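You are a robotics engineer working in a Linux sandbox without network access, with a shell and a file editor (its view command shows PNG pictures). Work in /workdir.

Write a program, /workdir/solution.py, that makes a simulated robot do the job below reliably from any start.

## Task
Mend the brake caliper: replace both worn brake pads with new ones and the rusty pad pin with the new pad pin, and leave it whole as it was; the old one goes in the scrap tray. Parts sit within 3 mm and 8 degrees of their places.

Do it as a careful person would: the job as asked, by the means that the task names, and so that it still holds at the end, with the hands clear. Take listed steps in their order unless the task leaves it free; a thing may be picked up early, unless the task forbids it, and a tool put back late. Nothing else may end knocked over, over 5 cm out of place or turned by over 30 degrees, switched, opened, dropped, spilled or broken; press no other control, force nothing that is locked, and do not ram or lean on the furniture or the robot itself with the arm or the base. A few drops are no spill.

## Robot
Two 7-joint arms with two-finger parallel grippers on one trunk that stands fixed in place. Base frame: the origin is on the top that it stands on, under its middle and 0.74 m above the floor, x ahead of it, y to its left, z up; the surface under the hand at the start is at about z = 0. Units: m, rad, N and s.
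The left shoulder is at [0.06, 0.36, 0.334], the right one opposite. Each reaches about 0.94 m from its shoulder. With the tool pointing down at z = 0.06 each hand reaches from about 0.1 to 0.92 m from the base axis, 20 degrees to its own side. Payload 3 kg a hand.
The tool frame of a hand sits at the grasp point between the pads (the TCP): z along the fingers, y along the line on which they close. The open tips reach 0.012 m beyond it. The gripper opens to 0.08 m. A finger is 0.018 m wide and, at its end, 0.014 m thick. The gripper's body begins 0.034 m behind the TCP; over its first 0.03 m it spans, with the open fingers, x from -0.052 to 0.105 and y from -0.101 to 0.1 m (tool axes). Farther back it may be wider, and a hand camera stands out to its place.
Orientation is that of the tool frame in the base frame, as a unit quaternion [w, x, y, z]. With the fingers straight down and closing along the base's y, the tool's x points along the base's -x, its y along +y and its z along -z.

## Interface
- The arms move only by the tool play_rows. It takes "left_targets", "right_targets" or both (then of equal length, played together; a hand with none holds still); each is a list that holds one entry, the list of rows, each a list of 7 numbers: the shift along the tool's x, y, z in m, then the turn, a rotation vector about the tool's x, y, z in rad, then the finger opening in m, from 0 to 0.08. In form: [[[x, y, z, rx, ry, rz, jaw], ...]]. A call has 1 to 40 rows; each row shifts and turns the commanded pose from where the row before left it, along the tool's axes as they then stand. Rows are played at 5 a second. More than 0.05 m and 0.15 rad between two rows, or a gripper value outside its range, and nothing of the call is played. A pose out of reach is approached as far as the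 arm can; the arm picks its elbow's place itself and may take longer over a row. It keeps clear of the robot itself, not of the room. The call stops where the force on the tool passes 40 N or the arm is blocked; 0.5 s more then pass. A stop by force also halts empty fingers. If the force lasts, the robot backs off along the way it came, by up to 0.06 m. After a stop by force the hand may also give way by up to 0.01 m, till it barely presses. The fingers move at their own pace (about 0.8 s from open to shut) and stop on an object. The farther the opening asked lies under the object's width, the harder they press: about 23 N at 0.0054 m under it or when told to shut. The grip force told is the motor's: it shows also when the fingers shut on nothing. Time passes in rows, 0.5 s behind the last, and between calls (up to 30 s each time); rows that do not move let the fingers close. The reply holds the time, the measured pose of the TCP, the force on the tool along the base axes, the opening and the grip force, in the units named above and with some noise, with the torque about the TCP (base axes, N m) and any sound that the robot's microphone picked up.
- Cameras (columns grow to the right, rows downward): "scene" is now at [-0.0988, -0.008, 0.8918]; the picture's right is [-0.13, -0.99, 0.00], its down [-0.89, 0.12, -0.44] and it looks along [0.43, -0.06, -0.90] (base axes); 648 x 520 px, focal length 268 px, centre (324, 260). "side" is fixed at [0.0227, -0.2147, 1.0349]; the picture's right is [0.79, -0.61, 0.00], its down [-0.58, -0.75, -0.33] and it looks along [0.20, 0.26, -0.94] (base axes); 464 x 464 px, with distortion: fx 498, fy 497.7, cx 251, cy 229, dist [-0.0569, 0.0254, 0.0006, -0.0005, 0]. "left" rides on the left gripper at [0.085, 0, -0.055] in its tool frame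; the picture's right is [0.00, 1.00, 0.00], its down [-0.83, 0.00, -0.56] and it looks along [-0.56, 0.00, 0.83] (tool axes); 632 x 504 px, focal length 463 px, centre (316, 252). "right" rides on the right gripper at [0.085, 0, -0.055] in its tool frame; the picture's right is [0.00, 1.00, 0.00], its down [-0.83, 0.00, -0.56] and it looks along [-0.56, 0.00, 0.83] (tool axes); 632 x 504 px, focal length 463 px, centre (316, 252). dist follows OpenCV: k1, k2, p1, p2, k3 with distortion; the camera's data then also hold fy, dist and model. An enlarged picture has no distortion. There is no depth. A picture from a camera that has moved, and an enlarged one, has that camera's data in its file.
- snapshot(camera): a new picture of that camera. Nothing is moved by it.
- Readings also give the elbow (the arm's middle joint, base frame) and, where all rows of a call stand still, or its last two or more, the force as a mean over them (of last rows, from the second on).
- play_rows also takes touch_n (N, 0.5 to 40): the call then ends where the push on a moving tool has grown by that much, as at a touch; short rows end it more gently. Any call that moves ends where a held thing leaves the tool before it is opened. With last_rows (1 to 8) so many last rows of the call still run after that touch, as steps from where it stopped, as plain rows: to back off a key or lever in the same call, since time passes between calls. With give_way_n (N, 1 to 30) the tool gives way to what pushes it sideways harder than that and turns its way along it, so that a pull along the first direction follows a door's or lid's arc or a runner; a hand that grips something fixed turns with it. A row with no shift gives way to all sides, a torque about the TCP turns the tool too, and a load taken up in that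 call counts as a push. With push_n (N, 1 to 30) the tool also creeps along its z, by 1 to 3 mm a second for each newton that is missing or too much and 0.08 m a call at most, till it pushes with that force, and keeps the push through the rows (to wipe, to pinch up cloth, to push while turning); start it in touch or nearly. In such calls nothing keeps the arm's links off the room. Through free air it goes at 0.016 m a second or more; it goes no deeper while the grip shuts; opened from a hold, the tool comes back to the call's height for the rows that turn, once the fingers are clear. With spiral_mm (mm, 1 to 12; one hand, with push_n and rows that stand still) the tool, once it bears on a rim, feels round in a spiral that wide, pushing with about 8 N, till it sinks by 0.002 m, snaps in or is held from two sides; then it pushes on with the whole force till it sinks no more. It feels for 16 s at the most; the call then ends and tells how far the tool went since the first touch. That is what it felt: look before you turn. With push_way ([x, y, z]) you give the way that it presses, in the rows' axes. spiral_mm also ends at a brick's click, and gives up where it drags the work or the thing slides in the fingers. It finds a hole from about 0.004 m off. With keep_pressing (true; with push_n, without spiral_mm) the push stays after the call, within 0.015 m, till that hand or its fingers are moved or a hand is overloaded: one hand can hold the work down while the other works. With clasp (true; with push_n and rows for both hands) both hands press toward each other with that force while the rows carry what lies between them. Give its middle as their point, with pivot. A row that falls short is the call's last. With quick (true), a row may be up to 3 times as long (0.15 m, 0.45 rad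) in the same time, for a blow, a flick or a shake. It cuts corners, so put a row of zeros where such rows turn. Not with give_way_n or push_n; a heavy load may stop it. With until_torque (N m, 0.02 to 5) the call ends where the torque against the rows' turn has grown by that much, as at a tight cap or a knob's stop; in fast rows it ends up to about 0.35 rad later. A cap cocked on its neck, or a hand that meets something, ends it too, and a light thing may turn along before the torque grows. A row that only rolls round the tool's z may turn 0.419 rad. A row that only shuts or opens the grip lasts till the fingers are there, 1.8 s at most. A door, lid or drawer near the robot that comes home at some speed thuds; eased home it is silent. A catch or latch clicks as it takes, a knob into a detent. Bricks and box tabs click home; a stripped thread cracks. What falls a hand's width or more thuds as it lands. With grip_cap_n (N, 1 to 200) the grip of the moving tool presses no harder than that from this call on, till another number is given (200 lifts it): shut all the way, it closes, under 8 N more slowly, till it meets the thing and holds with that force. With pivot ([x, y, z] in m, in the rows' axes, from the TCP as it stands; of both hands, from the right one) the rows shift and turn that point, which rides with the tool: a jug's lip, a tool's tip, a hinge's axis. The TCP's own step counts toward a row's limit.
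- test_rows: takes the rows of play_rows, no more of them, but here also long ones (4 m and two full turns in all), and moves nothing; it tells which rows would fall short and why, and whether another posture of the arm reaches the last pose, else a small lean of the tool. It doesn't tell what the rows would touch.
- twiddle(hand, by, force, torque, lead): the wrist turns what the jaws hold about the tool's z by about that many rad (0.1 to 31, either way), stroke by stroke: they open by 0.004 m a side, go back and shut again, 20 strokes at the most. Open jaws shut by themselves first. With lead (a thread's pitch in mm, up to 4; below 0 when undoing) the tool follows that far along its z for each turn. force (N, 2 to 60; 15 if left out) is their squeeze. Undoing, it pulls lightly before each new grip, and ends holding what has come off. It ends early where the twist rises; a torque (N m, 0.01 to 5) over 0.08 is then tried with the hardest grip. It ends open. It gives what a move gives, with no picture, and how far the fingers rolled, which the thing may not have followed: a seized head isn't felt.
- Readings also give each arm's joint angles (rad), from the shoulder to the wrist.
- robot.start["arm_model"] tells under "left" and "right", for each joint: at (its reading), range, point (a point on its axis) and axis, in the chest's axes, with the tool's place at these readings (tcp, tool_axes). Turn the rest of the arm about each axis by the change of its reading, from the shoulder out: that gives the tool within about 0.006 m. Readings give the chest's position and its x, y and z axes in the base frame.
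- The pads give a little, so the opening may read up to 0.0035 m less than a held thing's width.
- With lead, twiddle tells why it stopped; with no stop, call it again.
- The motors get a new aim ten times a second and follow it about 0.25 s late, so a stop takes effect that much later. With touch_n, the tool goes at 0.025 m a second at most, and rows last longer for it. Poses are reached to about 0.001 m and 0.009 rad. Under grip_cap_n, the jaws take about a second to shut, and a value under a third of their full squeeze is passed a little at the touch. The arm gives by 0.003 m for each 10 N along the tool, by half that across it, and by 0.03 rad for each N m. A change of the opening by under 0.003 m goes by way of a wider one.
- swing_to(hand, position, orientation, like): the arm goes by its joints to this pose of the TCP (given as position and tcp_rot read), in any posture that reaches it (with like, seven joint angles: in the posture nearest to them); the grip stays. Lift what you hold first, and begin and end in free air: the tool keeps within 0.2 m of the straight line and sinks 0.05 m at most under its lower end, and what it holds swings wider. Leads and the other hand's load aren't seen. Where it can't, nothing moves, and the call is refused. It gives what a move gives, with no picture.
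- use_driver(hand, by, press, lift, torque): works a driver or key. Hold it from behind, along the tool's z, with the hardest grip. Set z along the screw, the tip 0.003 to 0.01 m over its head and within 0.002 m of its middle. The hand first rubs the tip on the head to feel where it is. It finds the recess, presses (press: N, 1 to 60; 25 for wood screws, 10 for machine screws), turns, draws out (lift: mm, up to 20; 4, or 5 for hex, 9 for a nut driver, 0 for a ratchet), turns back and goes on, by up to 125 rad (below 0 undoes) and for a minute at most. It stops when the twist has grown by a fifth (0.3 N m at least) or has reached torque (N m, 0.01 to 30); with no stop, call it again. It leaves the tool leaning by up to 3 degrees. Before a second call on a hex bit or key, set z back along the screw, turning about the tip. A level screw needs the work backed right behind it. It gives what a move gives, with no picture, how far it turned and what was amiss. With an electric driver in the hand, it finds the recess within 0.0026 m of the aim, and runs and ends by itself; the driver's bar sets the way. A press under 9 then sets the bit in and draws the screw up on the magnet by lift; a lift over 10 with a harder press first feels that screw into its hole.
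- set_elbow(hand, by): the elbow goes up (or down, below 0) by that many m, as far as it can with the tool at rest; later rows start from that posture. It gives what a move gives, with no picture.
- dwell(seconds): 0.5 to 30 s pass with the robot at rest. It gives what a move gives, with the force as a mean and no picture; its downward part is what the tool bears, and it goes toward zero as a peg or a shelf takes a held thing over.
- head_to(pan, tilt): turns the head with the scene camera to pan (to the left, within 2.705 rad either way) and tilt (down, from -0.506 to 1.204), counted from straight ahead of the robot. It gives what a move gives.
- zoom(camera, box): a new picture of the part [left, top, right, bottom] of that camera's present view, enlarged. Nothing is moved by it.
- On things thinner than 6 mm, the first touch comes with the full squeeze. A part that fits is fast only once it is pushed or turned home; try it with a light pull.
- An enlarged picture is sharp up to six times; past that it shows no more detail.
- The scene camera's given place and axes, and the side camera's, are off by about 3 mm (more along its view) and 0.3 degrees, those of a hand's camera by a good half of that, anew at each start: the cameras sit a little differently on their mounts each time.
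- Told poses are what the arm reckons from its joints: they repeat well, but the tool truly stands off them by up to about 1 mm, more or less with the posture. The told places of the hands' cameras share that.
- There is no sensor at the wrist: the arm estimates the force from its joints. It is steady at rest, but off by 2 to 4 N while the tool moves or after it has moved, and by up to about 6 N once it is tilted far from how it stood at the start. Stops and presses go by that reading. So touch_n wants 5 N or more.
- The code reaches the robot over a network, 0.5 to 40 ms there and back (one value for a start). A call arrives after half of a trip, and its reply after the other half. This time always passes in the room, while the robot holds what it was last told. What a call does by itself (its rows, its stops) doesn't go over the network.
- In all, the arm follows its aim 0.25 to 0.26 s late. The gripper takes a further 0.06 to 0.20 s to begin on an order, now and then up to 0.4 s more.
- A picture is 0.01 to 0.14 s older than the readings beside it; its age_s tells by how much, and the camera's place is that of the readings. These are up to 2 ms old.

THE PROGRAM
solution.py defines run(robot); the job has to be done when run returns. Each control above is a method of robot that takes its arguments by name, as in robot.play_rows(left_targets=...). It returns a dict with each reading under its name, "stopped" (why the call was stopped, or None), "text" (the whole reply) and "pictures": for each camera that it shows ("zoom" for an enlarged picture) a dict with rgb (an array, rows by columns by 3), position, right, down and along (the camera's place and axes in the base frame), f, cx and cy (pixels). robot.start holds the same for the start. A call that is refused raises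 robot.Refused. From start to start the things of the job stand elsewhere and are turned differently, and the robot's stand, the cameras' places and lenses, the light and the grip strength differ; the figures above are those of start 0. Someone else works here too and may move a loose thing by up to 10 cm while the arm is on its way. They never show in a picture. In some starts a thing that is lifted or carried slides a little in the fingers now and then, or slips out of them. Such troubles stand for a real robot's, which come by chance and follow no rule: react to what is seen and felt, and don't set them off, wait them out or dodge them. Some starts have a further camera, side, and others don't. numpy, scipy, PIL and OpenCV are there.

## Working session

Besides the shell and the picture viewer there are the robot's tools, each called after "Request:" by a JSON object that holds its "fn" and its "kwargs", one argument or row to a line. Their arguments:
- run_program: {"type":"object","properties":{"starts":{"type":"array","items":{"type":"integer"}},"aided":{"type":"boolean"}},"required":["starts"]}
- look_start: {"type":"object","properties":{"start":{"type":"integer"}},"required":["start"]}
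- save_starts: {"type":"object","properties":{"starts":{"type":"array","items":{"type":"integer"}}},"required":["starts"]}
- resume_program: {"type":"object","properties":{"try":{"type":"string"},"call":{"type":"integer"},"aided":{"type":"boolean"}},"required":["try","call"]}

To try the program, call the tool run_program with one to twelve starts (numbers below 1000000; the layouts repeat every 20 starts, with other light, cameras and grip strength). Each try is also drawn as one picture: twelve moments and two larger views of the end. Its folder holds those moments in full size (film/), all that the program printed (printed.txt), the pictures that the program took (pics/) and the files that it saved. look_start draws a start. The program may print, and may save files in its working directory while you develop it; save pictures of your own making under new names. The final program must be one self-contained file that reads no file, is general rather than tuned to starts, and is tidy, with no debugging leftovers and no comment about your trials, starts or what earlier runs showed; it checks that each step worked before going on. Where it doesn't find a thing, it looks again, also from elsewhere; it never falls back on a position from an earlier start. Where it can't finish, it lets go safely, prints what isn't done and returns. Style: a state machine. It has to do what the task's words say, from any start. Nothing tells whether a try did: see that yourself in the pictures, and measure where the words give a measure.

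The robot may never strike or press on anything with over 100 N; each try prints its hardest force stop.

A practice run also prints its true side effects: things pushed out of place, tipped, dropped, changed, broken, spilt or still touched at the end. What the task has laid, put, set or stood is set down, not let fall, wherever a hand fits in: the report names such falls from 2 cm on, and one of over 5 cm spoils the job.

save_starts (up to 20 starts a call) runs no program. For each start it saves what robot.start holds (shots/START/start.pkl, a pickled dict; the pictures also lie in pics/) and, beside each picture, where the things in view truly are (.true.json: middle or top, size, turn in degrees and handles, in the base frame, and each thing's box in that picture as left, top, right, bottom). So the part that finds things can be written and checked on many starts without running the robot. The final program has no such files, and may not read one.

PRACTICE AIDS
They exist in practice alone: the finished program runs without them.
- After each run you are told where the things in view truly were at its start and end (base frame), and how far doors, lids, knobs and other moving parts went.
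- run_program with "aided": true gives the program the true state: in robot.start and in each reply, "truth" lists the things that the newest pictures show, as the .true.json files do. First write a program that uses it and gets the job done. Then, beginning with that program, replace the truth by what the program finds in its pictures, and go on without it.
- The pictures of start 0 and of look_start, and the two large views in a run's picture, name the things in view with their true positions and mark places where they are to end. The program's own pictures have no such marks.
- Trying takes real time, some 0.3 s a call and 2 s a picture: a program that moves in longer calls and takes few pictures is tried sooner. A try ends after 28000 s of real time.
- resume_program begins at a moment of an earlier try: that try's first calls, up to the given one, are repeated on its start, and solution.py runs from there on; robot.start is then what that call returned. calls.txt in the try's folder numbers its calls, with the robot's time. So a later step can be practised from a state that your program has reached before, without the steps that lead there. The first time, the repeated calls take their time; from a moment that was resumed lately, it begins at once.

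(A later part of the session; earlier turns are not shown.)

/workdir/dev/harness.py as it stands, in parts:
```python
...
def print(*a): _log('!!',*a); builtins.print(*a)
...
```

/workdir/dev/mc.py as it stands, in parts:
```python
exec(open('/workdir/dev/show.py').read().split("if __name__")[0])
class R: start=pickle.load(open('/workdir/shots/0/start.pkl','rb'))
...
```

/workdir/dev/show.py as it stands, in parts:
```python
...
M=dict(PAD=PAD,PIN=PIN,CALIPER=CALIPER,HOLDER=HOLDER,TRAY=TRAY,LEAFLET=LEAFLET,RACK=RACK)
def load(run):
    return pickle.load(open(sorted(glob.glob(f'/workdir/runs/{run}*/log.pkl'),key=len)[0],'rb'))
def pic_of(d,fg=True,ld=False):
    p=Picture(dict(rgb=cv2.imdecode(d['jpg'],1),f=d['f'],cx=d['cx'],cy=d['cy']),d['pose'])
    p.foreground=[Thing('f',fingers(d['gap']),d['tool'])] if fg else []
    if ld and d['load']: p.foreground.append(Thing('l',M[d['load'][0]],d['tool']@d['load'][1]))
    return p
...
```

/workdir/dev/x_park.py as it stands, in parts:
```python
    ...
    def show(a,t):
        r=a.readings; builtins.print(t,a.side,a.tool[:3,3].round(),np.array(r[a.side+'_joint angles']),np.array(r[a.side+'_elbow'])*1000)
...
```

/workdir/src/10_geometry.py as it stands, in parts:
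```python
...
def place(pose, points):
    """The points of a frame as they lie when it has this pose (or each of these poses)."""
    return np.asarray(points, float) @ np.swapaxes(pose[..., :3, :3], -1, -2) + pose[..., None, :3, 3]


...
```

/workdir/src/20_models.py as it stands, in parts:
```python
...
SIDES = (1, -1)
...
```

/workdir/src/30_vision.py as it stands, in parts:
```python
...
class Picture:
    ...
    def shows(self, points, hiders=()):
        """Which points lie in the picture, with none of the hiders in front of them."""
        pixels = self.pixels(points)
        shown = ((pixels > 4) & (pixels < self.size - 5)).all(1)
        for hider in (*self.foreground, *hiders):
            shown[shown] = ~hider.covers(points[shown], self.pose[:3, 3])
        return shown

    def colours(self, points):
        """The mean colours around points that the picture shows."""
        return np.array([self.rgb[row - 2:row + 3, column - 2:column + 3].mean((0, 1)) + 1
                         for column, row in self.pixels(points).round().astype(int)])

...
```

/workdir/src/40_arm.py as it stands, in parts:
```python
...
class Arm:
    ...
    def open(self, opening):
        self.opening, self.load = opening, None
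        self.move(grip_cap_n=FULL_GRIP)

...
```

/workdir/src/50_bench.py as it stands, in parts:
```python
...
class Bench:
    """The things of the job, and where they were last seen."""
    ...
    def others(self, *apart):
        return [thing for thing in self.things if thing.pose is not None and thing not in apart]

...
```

```bash
cd /workdir; for s in 1 7 8 9; do echo "=== $s"; grep -E "DROP|!!|find_part|SET_ASIDE" runs/036_start$s/log.txt | sed -e 's/np.float64//g; s/  */ /g; s/ d \[[^]]*\]//; s/the //g' | cut -c1-170 | head -34; done
```

```text
=== 1
 DROP at [356.6 41.7 58.4] 0.0
!! SCRAP, first worn pad: it slipped out of fingers
 find_part first worn pad true [[357, 43, 9], [287, -83, 168]] PAD -> True w 0.65 m 0.65 v 1.00 pic [34] at [357.2 56.9 10.4] cpu 3.0
 DROP at [286.2 -84.2 254.4] 0.0
!! FIT_PAD, first new pad: it slipped out of fingers
 find_part first new pad true [[287, -83, 168], [169, -154, 44]] PAD -> False w 0.34 m 0.36 v 0.76 pic [60] at [ 122.8 -191.5 19.1] cpu 3.4
 find_part first new pad true [[287, -83, 168], [169, -154, 44]] PAD -> True w 0.73 m 0.77 v 0.73 pic [75] at [287.1 -80.9 182. ] cpu 6.2
 DROP at [ 247.4 -121.3 298.7] 0.0
!! FIT_PAD, second new pad: it slipped out of fingers
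 find_part second new pad true [[287, -83, 168], [-788, 260, -735]] PAD -> True w 0.61 m 0.61 v 0.99 pic [107] at [ 213.3 -169.9 41.5] cpu 21.5
!! APPROACH, second new pad: it does not lie as it seemed to
 find_part second new pad true [[287, -83, 168], [-788, 260, -735]] PAD -> False w 0.17 m 0.17 v 1.00 pic [140] at [ 208.8 -147.4 34. ] cpu 20.9
 find_part second new pad true [[287, -83, 168], [-788, 260, -735]] PAD -> True w 0.49 m 0.49 v 1.00 pic [172] at [ 172.5 -218.7 47.9] cpu 24.5
!! GRASP, second new pad: fingers did not close on it as they should
 find_part second new pad true [[287, -83, 168], [-788, 260, -735]] PAD -> False w 0.21 m 0.21 v 1.00 pic [204] at [ 210.4 -142.8 42.9] cpu 18.9
 find_part second new pad true [[287, -83, 168], [-788, 260, -735]] PAD -> True w 0.55 m 0.55 v 1.00 pic [237] at [ 166.5 -236.3 34.9] cpu 28.3
!! GRASP, second new pad: fingers did not close on it as they should
 find_part second new pad true [[287, -83, 168], [-788, 260, -735]] PAD -> False w 0.37 m 0.37 v 1.00 pic [267] at [ 209.7 -144.8 40.2] cpu 20.8
 find_part second new pad true [[287, -83, 168], [-788, 260, -735]] PAD -> False w 0.34 m 0.34 v 0.88 pic [285] at [ 190.2 -177.4 19.4] cpu 7.3
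 find_part second new pad true [[287, -83, 168], [-788, 260, -735]] PAD -> True w 0.57 m 0.57 v 1.00 pic [311] at [ 222.1 -182.9 36.1] cpu 21.9
 find_part second new pad true [[287, -83, 168], [-788, 260, -735]] PAD -> False w 0.18 m 0.18 v 1.00 pic [343] at [ 224.2 -182.5 42.1] cpu 19.0
 find_part second new pad true [[287, -83, 168], [-788, 260, -735]] PAD -> True w 0.69 m 0.74 v 0.62 pic [353] at [357.1 57.2 8. ] cpu 4.4
[752s call 725] SET_ASIDE second new pad
 find_part second new pad true [[287, -83, 168], [-788, 260, -735]] PAD -> True w 0.47 m 0.47 v 1.00 pic [377] at [ 174.6 -198.1 36.8] cpu 5.5
 find_part second new pad true [[287, -83, 168], [-788, 260, -735]] PAD -> True w 0.51 m 0.51 v 1.00 pic [407] at [ 206. -147.2 38.3] cpu 20.0
!! GRASP, second new pad: fingers did not close on it as they should
 find_part second new pad true [[287, -83, 168], [-788, 260, -735]] PAD -> False w 0.17 m 0.17 v 1.00 pic [439] at [ 210.8 -141.5 35.2] cpu 20.5
 find_part second new pad true [[287, -83, 168], [-788, 260, -735]] PAD -> False w 0.31 m 0.31 v 0.96 pic [473] at [290.1 -88. 216.7] cpu 28.1
 find_part second new pad true [[287, -83, 168], [-788, 260, -735]] PAD -> True w 0.52 m 0.52 v 1.00 pic [496] at [ 211.2 -146.8 40.5] cpu 21.0
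!! APPROACH, second new pad: it does not lie as it seemed to
 find_part second new pad true [[287, -83, 168], [-788, 260, -735]] PAD -> False w 0.21 m 0.21 v 1.00 pic [528] at [ 214.7 -141. 42.9] cpu 19.8
 find_part second new pad true [[287, -83, 168], [-788, 260, -735]] PAD -> True w 0.43 m 0.43 v 0.96 pic [553] at [ 187.2 -198.1 57.3] cpu 21.3
 find_part second new pad true [[287, -83, 168], [-788, 260, -735]] PAD -> False w 0.20 m 0.20 v 1.00 pic [583] at [ 202. -146. 46.9] cpu 20.5
 find_part second new pad true [[287, -83, 168], [-788, 260, -735]] PAD -> False w 0.30 m 0.30 v 1.00 pic [601] at [ 179.2 -197. 40. ] cpu 6.5
=== 7
 DROP at [ 267.7 -158.9 300.3] 0.0
!! SCRAP, rusty pin: it slipped out of fingers
 find_part rusty pin true [[181, -475, 5]] PIN -> True w 0.54 m 0.65 v 0.40 pic [38] at [ 293.4 -282.3 25. ] cpu 7.5
 find_part rusty pin true [[181, -475, 5]] PIN -> False w 0.29 m 0.31 v 0.60 pic [60] at [268.5 -27.7 197.7] cpu 5.1
 find_part rusty pin true [[181, -475, 5]] PIN -> False w 0.18 m 0.18 v 1.00 pic [75] at [294.2 -58.8 200.7] cpu 5.7
 find_part rusty pin true [[181, -475, 5]] PIN -> False w 0.24 m 0.24 v 0.82 pic [87] at [262.3 -21.7 205.4] cpu 5.1
 find_part rusty pin true [[181, -475, 5]] PIN -> False w 0.23 m 0.23 v 1.00 pic [104] at [246.6 -74. 194.5] cpu 6.0
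 find_part rusty pin true [[181, -475, 5]] PIN -> False w 0.34 m 0.35 v 0.90 pic [122] at [262.2 -93.1 186. ] cpu 6.7
 find_part rusty pin true [[181, -475, 5]] PIN -> False w 0.50 m 0.67 v 0.27 pic [129] at [345.1 -25.9 222. ] cpu 4.8
 find_part rusty pin true [[181, -475, 5]] PIN -> False w 0.39 m 0.39 v 1.00 pic [133] at [234.3 255.2 22.2] cpu 4.5
 find_part rusty pin true [[181, -475, 5]] PIN -> False w 0.29 m 0.29 v 1.00 pic [140] at [298.5 443.3 25.8] cpu 4.3
 find_part rusty pin true [[181, -475, 5]] PIN -> False w 0.40 m 0.40 v 0.99 pic [147] at [-14. 270.4 46.9] cpu 4.2
 find_part rusty pin true [[181, -475, 5]] PIN -> False w 0.30 m 0.30 v 1.00 pic [163] at [245.4 -90.2 201.1] cpu 6.6
 find_part rusty pin true [[181, -475, 5]] PIN -> False w 0.32 m 0.32 v 1.00 pic [178] at [302. -63.1 193.1] cpu 6.9
!! SEARCH: rusty pin is nowhere to be seen
!! Not done: rusty pin is not in scrap tray; first worn pad is not in scrap tray; second worn pad is not in scrap tray; first new pad is not in its seat; second new pad i
=== 8
 DROP at [325.3 204.3 299.8] 0.0
!! SCRAP, rusty pin: it slipped out of fingers
 find_part rusty pin true [[323, 204, 9]] PIN -> True w 0.71 m 0.71 v 1.00 pic [27] at [337.9 204.8 7.3] cpu 1.6
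!! DRAW_OUT, second new pad: it slipped out of fingers
 find_part second new pad true [[284, 54, 168], [244, -57, 44]] PAD -> False w 0.26 m 0.26 v 1.00 pic [66] at [229.9 -54.6 33.3] cpu 3.3
 find_part second new pad true [[284, 54, 168], [244, -57, 44]] PAD -> True w 0.76 m 0.76 v 1.00 pic [79] at [242.2 -60.2 58.8] cpu 5.7
 DROP at [286.9 67. 269.9] 0.0
!! FIT_PAD, second new pad: it slipped out of fingers
 find_part second new pad true [[284, 54, 168], [286, 67, 168]] PAD -> True w 0.74 m 0.79 v 0.66 pic [93] at [335.5 253.6 8.1] cpu 3.2
!! APPROACH, second new pad: it does not lie as it seemed to
!! FIT_PAD, second new pad: it caught on its way into caliper
!! FIT_PAD, second new pad: it caught on its way into caliper
!! FIT_PAD, second new pad: it caught on its way into caliper
!! FIT_PAD, second new pad: it caught on its way into caliper
!! FIT_PAD, second new pad: it caught on its way into caliper
!! FIT_PAD, second new pad: it caught on its way into caliper
!! FIT_PAD, second new pad: it caught on its way into caliper
!! FIT_PAD, second new pad: it caught on its way into caliper
[635s call 498] SET_ASIDE second new pad
 find_part second new pad true [[284, 54, 168], [286, 66, 168]] PAD -> True w 0.45 m 0.45 v 1.00 pic [171] at [222. -95.2 52.9] cpu 24.3
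!! GRASP, second new pad: fingers did not close on it as they should
!! Not done: second new pad is not in its seat; new pin is not in its seat.
=== 9
 DROP at [286.5 66.7 268.2] 0.0
!! DRAW_OUT, second worn pad: it slipped out of fingers
 find_part second worn pad true [[137, 158, 9], [286, 67, 168]] PAD -> True w 0.52 m 0.56 v 0.60 pic [48] at [283.6 68.2 184.7] cpu 5.0
 DROP at [283.4 50.8 271.9] 0.0
!! FIT_PAD, first new pad: it slipped out of fingers
 find_part first new pad true [[277, 56, 186], [228, -75, 44]] PAD -> False w 0.71 m 0.71 v 0.92 pic [69] at [211.6 208.7 12.1] cpu 2.9
 find_part first new pad true [[277, 56, 186], [228, -75, 44]] PAD -> True w 0.64 m 0.69 v 0.63 pic [77] at [227.2 -77.4 57.6] cpu 4.8
 find_part first new pad true [[277, 56, 186], [228, -75, 44]] PAD -> False w 0.24 m 0.24 v 1.00 pic [97] at [ 255.7 -129.6 45.5] cpu 19.2
 find_part first new pad true [[277, 56, 186], [228, -75, 44]] PAD -> True w 0.44 m 0.44 v 1.00 pic [122] at [224.9 -46.1 53.7] cpu 27.3
 find_part first new pad true [[277, 56, 186], [228, -75, 44]] PAD -> False w 0.32 m 0.33 v 0.86 pic [139] at [165.3 -83.5 20.7] cpu 4.8
 find_part first new pad true [[277, 56, 186], [228, -75, 44]] PAD -> False w 0.66 m 0.72 v 0.60 pic [152] at [227.4 -78.1 59.2] cpu 4.8
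 find_part first new pad true [[277, 56, 186], [228, -75, 44]] PAD -> False w 0.31 m 0.31 v 0.96 pic [166] at [228. -98.4 32.5] cpu 5.0
 find_part first new pad true [[277, 56, 186], [228, -75, 44]] PAD -> True w 0.54 m 0.54 v 0.92 pic [179] at [ 214.4 -127.6 51.5] cpu 4.7
 find_part first new pad true [[277, 56, 186], [228, -75, 44]] PAD -> False w 0.23 m 0.23 v 1.00 pic [209] at [ 261.7 -104.7 50.7] cpu 24.9
 find_part first new pad true [[277, 56, 186], [228, -75, 44]] PAD -> False w 0.52 m 0.52 v 1.00 pic [226] at [ 185.2 -138.9 37.8] cpu 20.7
 find_part first new pad true [[277, 56, 186], [228, -75, 44]] PAD -> False w 0.61 m 0.62 v 0.94 pic [247] at [262.9 -88.2 34.3] cpu 20.9
 find_part first new pad true [[277, 56, 186], [228, -75, 44]] PAD -> True w 0.50 m 0.50 v 1.00 pic [272] at [ 151.3 -131.1 40.6] cpu 24.2
!! GRASP, first new pad: fingers did not close on it as they should
 find_part first new pad true [[277, 56, 186], [228, -75, 44]] PAD -> True w 0.52 m 0.52 v 1.00 pic [297] at [ 197.5 -143.6 39.1] cpu 16.5
 find_part first new pad true [[277, 56, 186], [228, -75, 44]] PAD -> True w 0.55 m 0.55 v 1.00 pic [326] at [ 164.3 -134.7 38.5] cpu 18.2
 find_part first new pad true [[277, 56, 186], [228, -75, 44]] PAD -> False w 0.52 m 0.52 v 0.99 pic [348] at [131.5 -85.2 37.9] cpu 16.9
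 find_part first new pad true [[277, 56, 186], [228, -75, 44]] PAD -> False w 0.52 m 0.52 v 1.00 pic [370] at [ 192.7 -140.3 36.3] cpu 23.8
 find_part first new pad true [[277, 56, 186], [228, -75, 44]] PAD -> True w 0.55 m 0.55 v 1.00 pic [390] at [128. -94.4 38.4] cpu 22.3
 find_part first new pad true [[277, 56, 186], [228, -75, 44]] PAD -> True w 0.57 m 0.57 v 0.99 pic [413] at [ 181.3 -139.7 31.9] cpu 21.0
!! GRASP, first new pad: fingers did not close on it as they should
 find_part first new pad true [[277, 56, 186], [228, -75, 44]] PAD -> False w 0.42 m 0.42 v 1.00 pic [438] at [ 181. -139.1 40.1] cpu 19.1
 find_part first new pad true [[277, 56, 186], [228, -75, 44]] PAD -> False w 0.62 m 0.62 v 1.00 pic [455] at [ 192.5 -141.1 39.2] cpu 19.2
 find_part first new pad true [[277, 56, 186], [228, -75, 44]] PAD -> True w 0.52 m 0.52 v 1.00 pic [476] at [ 247.8 -143.5 49. ] cpu 24.4
 find_part first new pad true [[277, 56, 186], [228, -75, 44]] PAD -> True w 0.57 m 0.58 v 0.93 pic [497] at [ 247.6 -135.7 39.4] cpu 18.7
 find_part first new pad true [[277, 56, 186], [228, -75, 44]] PAD -> False w 0.26 m 0.26 v 1.00 pic [523] at [ 263.7 -131.2 51.7] cpu 22.1
 find_part first new pad true [[277, 56, 186], [228, -75, 44]] PAD -> False w 0.55 m 0.55 v 1.00 pic [542] at [ 199.5 -142.6 40.8] cpu 21.9
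 find_part first new pad true [[277, 56, 186], [228, -75, 44]] PAD -> False w 0.82 m 0.82 v 0.93 pic [550] at [227. -77.2 59.2] cpu 3.5
 find_part first new pad true [[277, 56, 186], [228, -75, 44]] PAD -> True w 0.48 m 0.48 v 1.00 pic [574] at [ 141.2 -128.3 41.6] cpu 18.3
 find_part first new pad true [[277, 56, 186], [228, -75, 44]] PAD -> True w 0.54 m 0.54 v 1.00 pic [600] at [ 194.9 -142.6 40. ] cpu 17.9
```

```bash
cd /workdir && cat dev/show.py; ls -la runs/036_start*/log.pkl; df -h /workdir | tail -1; free -g | head -2
```

```text
# usage: show.py run pic pic ...   draws the last fits of those pictures
exec(open('/workdir/dev/common.py').read())
M=dict(PAD=PAD,PIN=PIN,CALIPER=CALIPER,HOLDER=HOLDER,TRAY=TRAY,LEAFLET=LEAFLET,RACK=RACK)
def load(run):
    return pickle.load(open(sorted(glob.glob(f'/workdir/runs/{run}*/log.pkl'),key=len)[0],'rb'))
def pic_of(d,fg=True,ld=False):
    p=Picture(dict(rgb=cv2.imdecode(d['jpg'],1),f=d['f'],cx=d['cx'],cy=d['cy']),d['pose'])
    p.foreground=[Thing('f',fingers(d['gap']),d['tool'])] if fg else []
    if ld and d['load']: p.foreground.append(Thing('l',M[d['load'][0]],d['tool']@d['load'][1]))
    return p
if __name__=='__main__':
    P,F=load(sys.argv[1]); ims=[]
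    for a in sys.argv[2:]:
        raw=a.endswith('r'); i=int(a.rstrip('r'))
        d=P[i]; p=pic_of(d); fs=[f for f in F if i in f[1] and f[0] in M]
        best={}
        for f in fs:
            if f[0] not in best or f[6]>best[f[0]][6]: best[f[0]]=f
        ims.append(draw(p,[] if raw else [(M[n],f[3]) for n,f in best.items()],f"{i} {d['tag']} "+' '.join(f'{n} {f[6]:.2f}' for n,f in best.items())))
    cols=2 if len(ims)<=4 else 3
    while len(ims)%cols: ims.append(np.zeros_like(ims[0]))
    ims=[cv2.resize(i,ims[0].shape[1::-1]) for i in ims]
    out=np.vstack([np.hstack(ims[k:k+cols]) for k in range(0,len(ims),cols)])
    if out.shape[1]>1500: out=cv2.resize(out,None,fx=1500/out.shape[1],fy=1500/out.shape[1],interpolation=cv2.INTER_AREA)
    cv2.imwrite('/workdir/dev/out.png',out)
-rw-r--r-- 1 agent agent 450821702 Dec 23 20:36 runs/036_start1/log.pkl
-rw-r--r-- 1 agent agent  72059741 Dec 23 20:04 runs/036_start11/log.pkl
-rw-r--r-- 1 agent agent  87529746 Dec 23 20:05 runs/036_start6/log.pkl
-rw-r--r-- 1 agent agent  73194386 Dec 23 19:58 runs/036_start7/log.pkl
-rw-r--r-- 1 agent agent  68123098 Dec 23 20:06 runs/036_start8/log.pkl
-rw-r--r-- 1 agent agent 808394737 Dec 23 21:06 runs/036_start9/log.pkl
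/dev/vda        252G  9.9G   72G  13% /
               total        used        free      shared  buff/cache   available
Mem:               3           0           3           0           0           3
```

```bash
cd /workdir && python3 dev/show.py 036_start9 2r 69 77r 326 550r 455 && cp dev/out.png dev/out1.png; ls runs/036_start9/pics | head -3; ls runs/036_start9/pics | wc -l; cat dev/common.py
```

```text
000_left.json
000_left.png
000_right.json
3574
import glob,pickle,sys,time,json,os
for f in sorted(glob.glob('/workdir/src/*.py')): exec(compile(open(f).read(),f,'exec'))
sys.path.insert(0,'/workdir/tools'); from mont import mont
np.set_printoptions(precision=2,suppress=True,linewidth=200)
def mm(T):
    T=np.array(T,float).copy(); T[:3,3]*=1000; return T
def six(a,b):
    return np.r_[(inv(a)@b)[:3,3],rotation_between(a,b)]
def draw(pic,items,text='',scale=1,hiders=()):
    im=cv2.cvtColor(pic.rgb,cv2.COLOR_RGB2BGR)
    if scale!=1: im=cv2.resize(im,None,fx=scale,fy=scale,interpolation=cv2.INTER_CUBIC)
    cols=[(0,255,255),(255,0,255),(255,255,0),(0,255,0),(0,0,255),(255,255,255),(255,0,0)]
    for k,(model,pose) in enumerate(items):
        pts,_=model.outline((inv(pose)@pic.pose)[:3,3],model.radius/30)
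        if not len(pts): continue
        P=place(pose,pts); P=P[pic.shows(P,hiders)]
        for u,v in (pic.pixels(P)+.5)*scale-.5: cv2.circle(im,(int(round(u*16)),int(round(v*16))),12,cols[k%7],-1,cv2.LINE_AA,4)
    cv2.putText(im,text,(5,18),0,0.55,(0,0,0),3); cv2.putText(im,text,(5,18),0,0.55,(0,255,255),1)
    return im
def mount_of(start,h='right'):
    d=pickle.load(open(f'/workdir/shots/{start}/start.pkl','rb'))
    pose=fit(fingers(80),np.eye(4),Picture(d['pictures'][h],CAMERA_MOUNT),(6,4,6,.1,.1,.1)).pose
    return inv(pose)@CAMERA_MOUNT
def truth_of(start):
    T={}
    for f in glob.glob(f'/workdir/shots/{start%20}/pics/*.true.json'):
        t=json.load(open(f))['things']
        if len(t)>len(T): T=t
    g=lambda n:[t for t in T if t['name']==n]
    c=np.mean([t['centre'] for t in g('worn brake pad')],0)*1000
    h=np.mean([t['centre'] for t in g('new brake pad')],0)*1000
    tr=g('scrap tray')[0]; l=g('brake leaflet')[0]
    return dict(caliper=shift(c[0],c[1],BORE_HEIGHT)@turn(z=-105),holder=shift(h[0],h[1])@turn(z=g('new brake pad')[0]['yaw'])@shift(y=-25),
        tray=shift(*np.array(tr['top'][:2])*1000)@turn(z=tr['yaw']),leaflet=shift(*np.array(l['centre'][:2])*1000)@turn(z=l['yaw'])@shift(y=-96.5))
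```

View /workdir/dev/out1.png

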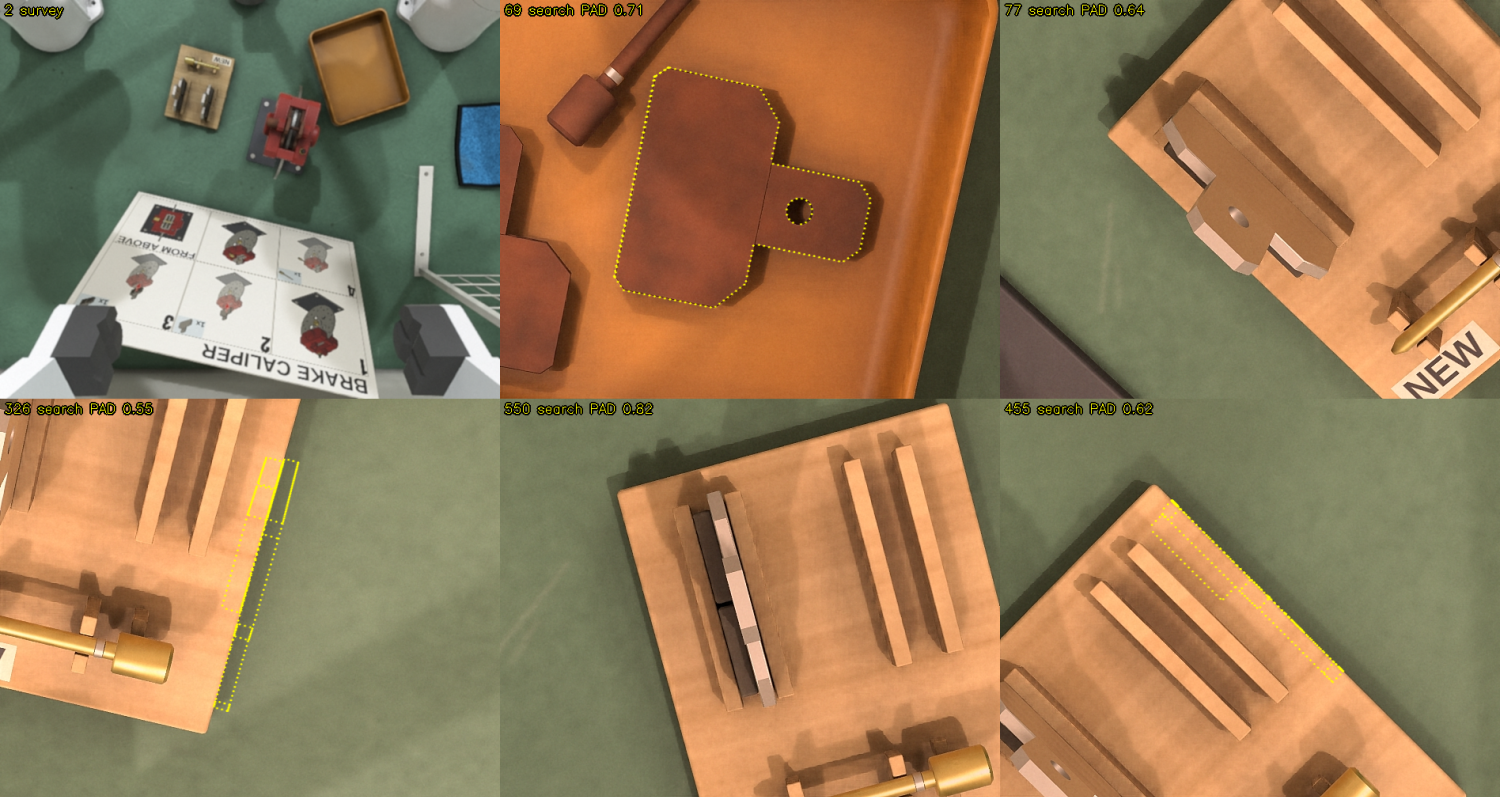

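```bash
cd /workdir && for r in runs/*/; do if [ -f $r/log.txt ] && ! grep -q "DROP at" $r/log.txt; then n=$(grep -c "slipped" $r/log.txt); if [ $n -gt 0 ]; then echo "$r"; grep -B2 "slipped" $r/log.txt | grep -E "slipped|left the|gap 0" | sed -e 's/np.float64//g; s/  */ /g' | cut -c1-120; grep -A25 slipped $r/log.txt | grep -o "true \[.*\]\] " | uniq | head -3; fi; fi; done; ls -d runs/*/ | wc -l; for r in runs/*/; do grep -q "DROP at" $r/log.txt 2>/dev/null && echo -n "$r "; done
```

```text
runs/016_start0/
 r 156.6 {} p [236. -33.9 226.8] F [-0.8 -0.9 -0.2] gap 0.0 18.0 ['stopped in row 8 (right hand): the held thing left th
!! DRAW_OUT, the second worn pad: it slipped out of the fingers
 r 232.3 {} p [144. 141.6 92.1] F [-2.3 -1. 0.8] gap 0.0 18.5 ['stopped in row 7 (right hand): the held thing left the t
!! DRAW_OUT, the second worn pad: it slipped out of the fingers
true [[220, 155, 9], [237, -33, 168]] 
true [[220, 155, 9], [146, 143, 36]] 
runs/016_start10/
 l 222.3 {} p [ 307.9 -109.4 300.1] F [-0.8 -0.6 -0.3] gap 0.0 34.7 ['heard: thud', 'stopped in row 15 (left hand): the 
!! FIT_PAD, the second new pad: it slipped out of the fingers
true [[284, -46, 168], [255, -115, 8]] 
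runs/016_start2/
 l 329.6 {} p [283.3 3.3 220.5] F [-0.9 0.6 1.3] gap 0.0 21.0 ['stopped in row 6 (left hand): the held thing left the to
!! DRAW_OUT, the first new pad: it slipped out of the fingers
 l 364.0 {} p [282. 3.5 219. ] F [-0.1 0.2 2.2] gap 0.0 22.7 ['stopped in row 6 (left hand): the held thing left the too
!! DRAW_OUT, the first new pad: it slipped out of the fingers
true [[283, 4, 168], [287, 16, 168]] 
true [[283, 3, 168], [287, 16, 168]] 
runs/016_start8/
 r 83.2 {} p [282.3 51.2 237.7] F [ 0.5 0.8 -2.4] gap 0.0 17.9 ['stopped in row 8 (right hand): the held thing left the 
!! DRAW_OUT, the first worn pad: it slipped out of the fingers
true [[283, 53, 168], [287, 67, 168]] 
runs/019_start11/
!! DRAW_OUT, the second worn pad: it slipped out of the fingers
true [[229, 211, 9], [286, 67, 168]] 
runs/022_start10/
 r 135.1 {'touch_n': 30.0} p [287.1 -33.4 233.3] F [-0.2 1.4 0.3] gap 0.0 34.8 ['stopped in row 8 (right hand): the held
!! DRAW_OUT, the second worn pad: it slipped out of the fingers
 l 290.6 {} p [287.9 -30.3 300.4] F [-0.4 -0.5 -0.1] gap 0.0 30.4 ['heard: thud', 'stopped in row 30 (left hand): the he
!! FIT_PAD, the second new pad: it slipped out of the fingers
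true [[263, 130, 9], [286, -33, 168]] 
true [[283, -46, 168], [199, -247, 9]] 
runs/022_start11/
 r 129.2 {} p [ 535.8 -218.9 604.2] F [-2.6 2.4 -0.4] gap 0.0 34.1 ['heard: thud', 'stopped in row 6 (right hand): the h
!! SCRAP, the first worn pad: it slipped out of the fingers
true [[548, -225, 8], [287, 67, 168]] 
runs/030_start12/
 l 336.4 {} p [ 201.2 -120.7 299.7] F [ 0.3 -0.2 1.5] gap 0.0 27.5 ['heard: thud']
!! DRAW_OUT, the new pin: it slipped out of the fingers
 l 405.6 {} p [242.1 -70.3 300.1] F [-0.2 -0.7 -0.7] gap 0.0 24.8 ['heard: thud', 'stopped in row 17 (left hand): the he
!! FIT_PIN, the new pin: it slipped out of the fingers
true [[153, -200, 5]] 
true [[126, -16, 5]] 
runs/031_start18/
 l 244.4 {'touch_n': 30.0} p [ 287.4 -169. 103.8] F [-0.4 -0.4 0.3] gap 0.0 18.9 ['stopped in row 8 (left hand): the hel
!! DRAW_OUT, the second new pad: it slipped out of the fingers
 l 304.1 {} p [ 287. -168.3 299.6] F [-0.3 0.2 -1. ] gap 0.0 19.0 ['heard: thud']
!! DRAW_OUT, the second new pad: it slipped out of the fingers
true [[234, 3, 168], [288, -168, 44]] 
true [[234, 3, 168], [373, -139, 5]] 
105
runs/020_start1/ runs/020_start12/ runs/020_start14/ runs/020_start4/ runs/020_start5/ runs/020_start9/ runs/036_start1/ runs/036_start11/ runs/036_start6/ runs/036_start7/ runs/036_start8/ runs/036_start9/ 
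```

```bash
cd /workdir && cat > dev/hue.py <<'E'
exec(open('/workdir/dev/show.py').read().split("if __name__")[0])
def things(d):
    t=d['truth'] or []; return t if isinstance(t,list) else t.get('things',[])
rows=[]
for run in sorted(glob.glob('/workdir/runs/03[0-6]_*/log.pkl')):
    P,F=pickle.load(open(run,'rb')); white={}
    for d in P[:2]:
        p=pic_of(d); f=[f for f in F if f[0]=='fingers' and f[1]==[P.index(d)] ] if False else None
    for k in (0,1):
        d=P[k]; p=pic_of(d); f=[f for f in F if f[1]==[k]][0]
        pts=place(f[3],[(8.75,s*(d['gap']/2+y),z) for y in (12.3,5) for s in SIDES for z in (-2,2,5)])
        c=p.colours(pts); white[d['side']]=np.median(c[:6],0),np.median(c[6:],0)
    best={}
    for f in F:
        if f[0] in('PAD','PIN') and f[6]>0.5 and f[5]>0.5 and f[6]>best.get(f[1][0],[0]*7)[6]: best[f[1][0]]=f
    for i,f in best.items():
        d=P[i]; m=M[f[0]]; mid=place(f[3],[m.middle])[0]
        ts=[t for t in things(d) if ('pin' if f[0]=='PIN' else 'brake pad') in t['name'] and norm(1000*np.array(t['centre'])-mid)<6]
        if not ts: continue
        p=pic_of(d); b=Bench()
        for t,q in zip(b.things,d['bench']): t.pose=q
        hid=[t for t in b.others() if t not in b.parts or norm(t.middle-mid)>10]
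        out=[]
        for k in (0,1):
            marks=place(f[3],(m.bodies[k].rings.reshape(-1,3)+m.cores[k])/2); marks=marks[p.shows(marks,hid)]
            out.append(p.colours(marks) if len(marks) else np.zeros((0,3)))
        rows.append((run.split('/')[-2],i,d['tag'],d['side'],ts[0]['name'],white[d['side']],out,mid))
    print(run.split('/')[-2],{s[0]:(w[0].round(),w[1].round()) for s,w in white.items()},flush=True)
    del P,F
pickle.dump(rows,open('/workdir/dev/hue.pkl','wb'))
E
python3 dev/hue.py | sed 's/array//g; s/  */ /g'
```

```text
030_start10 {'r': (([190., 197., 198.]), ([57., 59., 57.])), 'l': (([186., 186., 184.]), ([59., 57., 55.]))}
030_start11 {'r': (([176., 182., 182.]), ([52., 53., 51.])), 'l': (([192., 198., 197.]), ([59., 59., 58.]))}
030_start12 {'r': (([240., 254., 253.]), ([77., 80., 78.])), 'l': (([163., 169., 167.]), ([50., 51., 48.]))}
030_start13 {'r': (([153., 165., 172.]), ([44., 47., 49.])), 'l': (([154., 166., 178.]), ([47., 50., 54.]))}
031_start14 {'r': (([173., 176., 167.]), ([48., 48., 44.])), 'l': (([191., 195., 193.]), ([58., 58., 57.]))}
031_start15 {'r': (([164., 170., 168.]), ([49., 50., 48.])), 'l': (([174., 185., 190.]), ([48., 50., 50.]))}
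031_start16 {'r': (([173., 182., 187.]), ([53., 55., 55.])), 'l': (([178., 185., 191.]), ([51., 52., 52.]))}
031_start17 {'r': (([158., 160., 155.]), ([48., 47., 45.])), 'l': (([180., 188., 190.]), ([55., 56., 56.]))}
031_start18 {'r': (([177., 179., 175.]), ([57., 56., 53.])), 'l': (([189., 192., 192.]), ([56., 55., 53.]))}
031_start19 {'r': (([154., 164., 173.]), ([45., 48., 50.])), 'l': (([160., 167., 174.]), ([48., 48., 51.]))}
032_start15 {'r': (([164., 170., 168.]), ([49., 50., 48.])), 'l': (([174., 185., 190.]), ([48., 50., 50.]))}
032_start16 {'r': (([173., 182., 187.]), ([53., 55., 55.])), 'l': (([178., 185., 191.]), ([51., 52., 52.]))}
034_start15 {'r': (([164., 170., 168.]), ([49., 50., 48.])), 'l': (([174., 185., 190.]), ([48., 50., 50.]))}
034_start16 {'r': (([173., 182., 187.]), ([53., 55., 55.])), 'l': (([178., 185., 191.]), ([51., 52., 52.]))}
035_start0 {'r': (([193., 199., 197.]), ([57., 58., 57.])), 'l': (([171., 174., 171.]), ([51., 51., 48.]))}
035_start18 {'r': (([177., 179., 175.]), ([57., 56., 53.])), 'l': (([189., 192., 192.]), ([56., 55., 53.]))}
035_start2 {'r': (([162., 168., 166.]), ([50., 51., 49.])), 'l': (([197., 207., 208.]), ([56., 58., 56.]))}
035_start3 {'r': (([149., 158., 166.]), ([45., 47., 49.])), 'l': (([159., 175., 183.]), ([47., 52., 54.]))}
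035_start4 {'r': (([155., 166., 171.]), ([45., 48., 48.])), 'l': (([184., 193., 196.]), ([57., 59., 59.]))}
035_start5 {'r': (([152., 156., 150.]), ([46., 46., 43.])), 'l': (([167., 171., 168.]), ([52., 51., 49.]))}
036_start1 {'r': (([180., 182., 175.]), ([54., 53., 50.])), 'l': (([164., 164., 159.]), ([53., 52., 50.]))}
036_start11 {'r': (([176., 182., 182.]), ([52., 53., 51.])), 'l': (([192., 198., 197.]), ([59., 59., 58.]))}
036_start6 {'r': (([174., 185., 187.]), ([56., 58., 58.])), 'l': (([162., 169., 169.]), ([49., 50., 49.]))}
036_start7 {'r': (([195., 199., 198.]), ([60., 60., 58.])), 'l': (([171., 174., 171.]), ([53., 53., 51.]))}
036_start8 {'r': (([172., 178., 177.]), ([54., 55., 53.])), 'l': (([184., 183., 176.]), ([57., 55., 52.]))}
036_start9 {'r': (([185., 192., 190.]), ([58., 59., 57.])), 'l': (([200., 165., 146.]), ([63., 49., 41.]))}
```

```bash
cd /workdir && cat > dev/hue2.py <<'E'
import pickle,numpy as np
np.set_printoptions(precision=2,suppress=True,linewidth=200)
R=pickle.load(open('/workdir/dev/hue.pkl','rb'))
for lab,fn in (('raw g/r b0',lambda w,o:np.median(o[0][:,1]/o[0][:,0])),('wb g/r b0',lambda w,o:np.median(o[0][:,1]/o[0][:,0])*w[0]/w[1]),
   ('wb g/r both',lambda w,o:np.median(np.vstack(o)[:,1]/np.vstack(o)[:,0])*w[0]/w[1]),('wb g/r both p75',lambda w,o:np.percentile(np.vstack(o)[:,1]/np.vstack(o)[:,0],75)*w[0]/w[1])):
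    print(lab)
    for n in sorted({r[4] for r in R}):
        rs=[r for r in R if r[4]==n and len(r[6][0])]; v=np.array([fn(r[5][0],r[6]) for r in rs])
        k=v.argmin() if 'new' in n else v.argmax()
        print('  ',n,len(v),np.percentile(v,[0,1,5,50,95,99,100]),rs[k][:3])
E
python3 dev/hue2.py
```

```text
raw g/r b0
   new brake pad 408 [0.67 0.68 0.75 0.97 1.06 1.15 1.28] ('036_start9', 58, 'approach')
   new pad pin 133 [0.86 0.86 0.88 0.91 0.94 0.97 0.98] ('030_start10', 55, 'draw_out')
   rusty pad pin 103 [0.65 0.65 0.66 0.69 0.74 0.76 0.76] ('030_start12', 19, 'draw_out')
   worn brake pad 369 [0.52 0.53 0.54 0.68 0.72 0.74 0.74] ('030_start13', 22, 'approach')
wb g/r b0
   new brake pad 408 [0.77 0.81 0.83 0.95 1.05 1.14 1.21] ('036_start1', 280, 'search')
   new pad pin 133 [0.85 0.85 0.86 0.87 0.88 0.89 0.91] ('036_start7', 106, 'search')
   rusty pad pin 103 [0.64 0.64 0.65 0.67 0.7  0.71 0.72] ('030_start12', 19, 'draw_out')
   worn brake pad 369 [0.59 0.6  0.64 0.66 0.68 0.7  0.72] ('036_start8', 137, 'set_aside')
wb g/r both
   new brake pad 408 [0.8  0.81 0.82 0.94 1.03 1.11 1.24] ('030_start13', 46, 'approach')
   new pad pin 133 [0.84 0.84 0.86 0.87 0.88 0.9  0.91] ('036_start7', 151, 'search')
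   rusty pad pin 103 [0.65 0.65 0.65 0.67 0.68 0.68 0.69] ('030_start12', 19, 'draw_out')
   worn brake pad 369 [0.56 0.61 0.63 0.65 0.83 0.85 0.86] ('035_start3', 70, 'inspect')
wb g/r both p75
   new brake pad 408 [0.82 0.83 0.83 0.95 1.06 1.14 1.26] ('031_start16', 46, 'approach')
   new pad pin 133 [0.86 0.86 0.87 0.88 0.96 0.97 1.  ] ('036_start7', 106, 'search')
   rusty pad pin 103 [0.65 0.65 0.66 0.68 0.7  0.72 0.73] ('030_start12', 19, 'draw_out')
   worn brake pad 369 [0.59 0.64 0.65 0.66 0.85 0.86 0.88] ('035_start3', 70, 'inspect')
```

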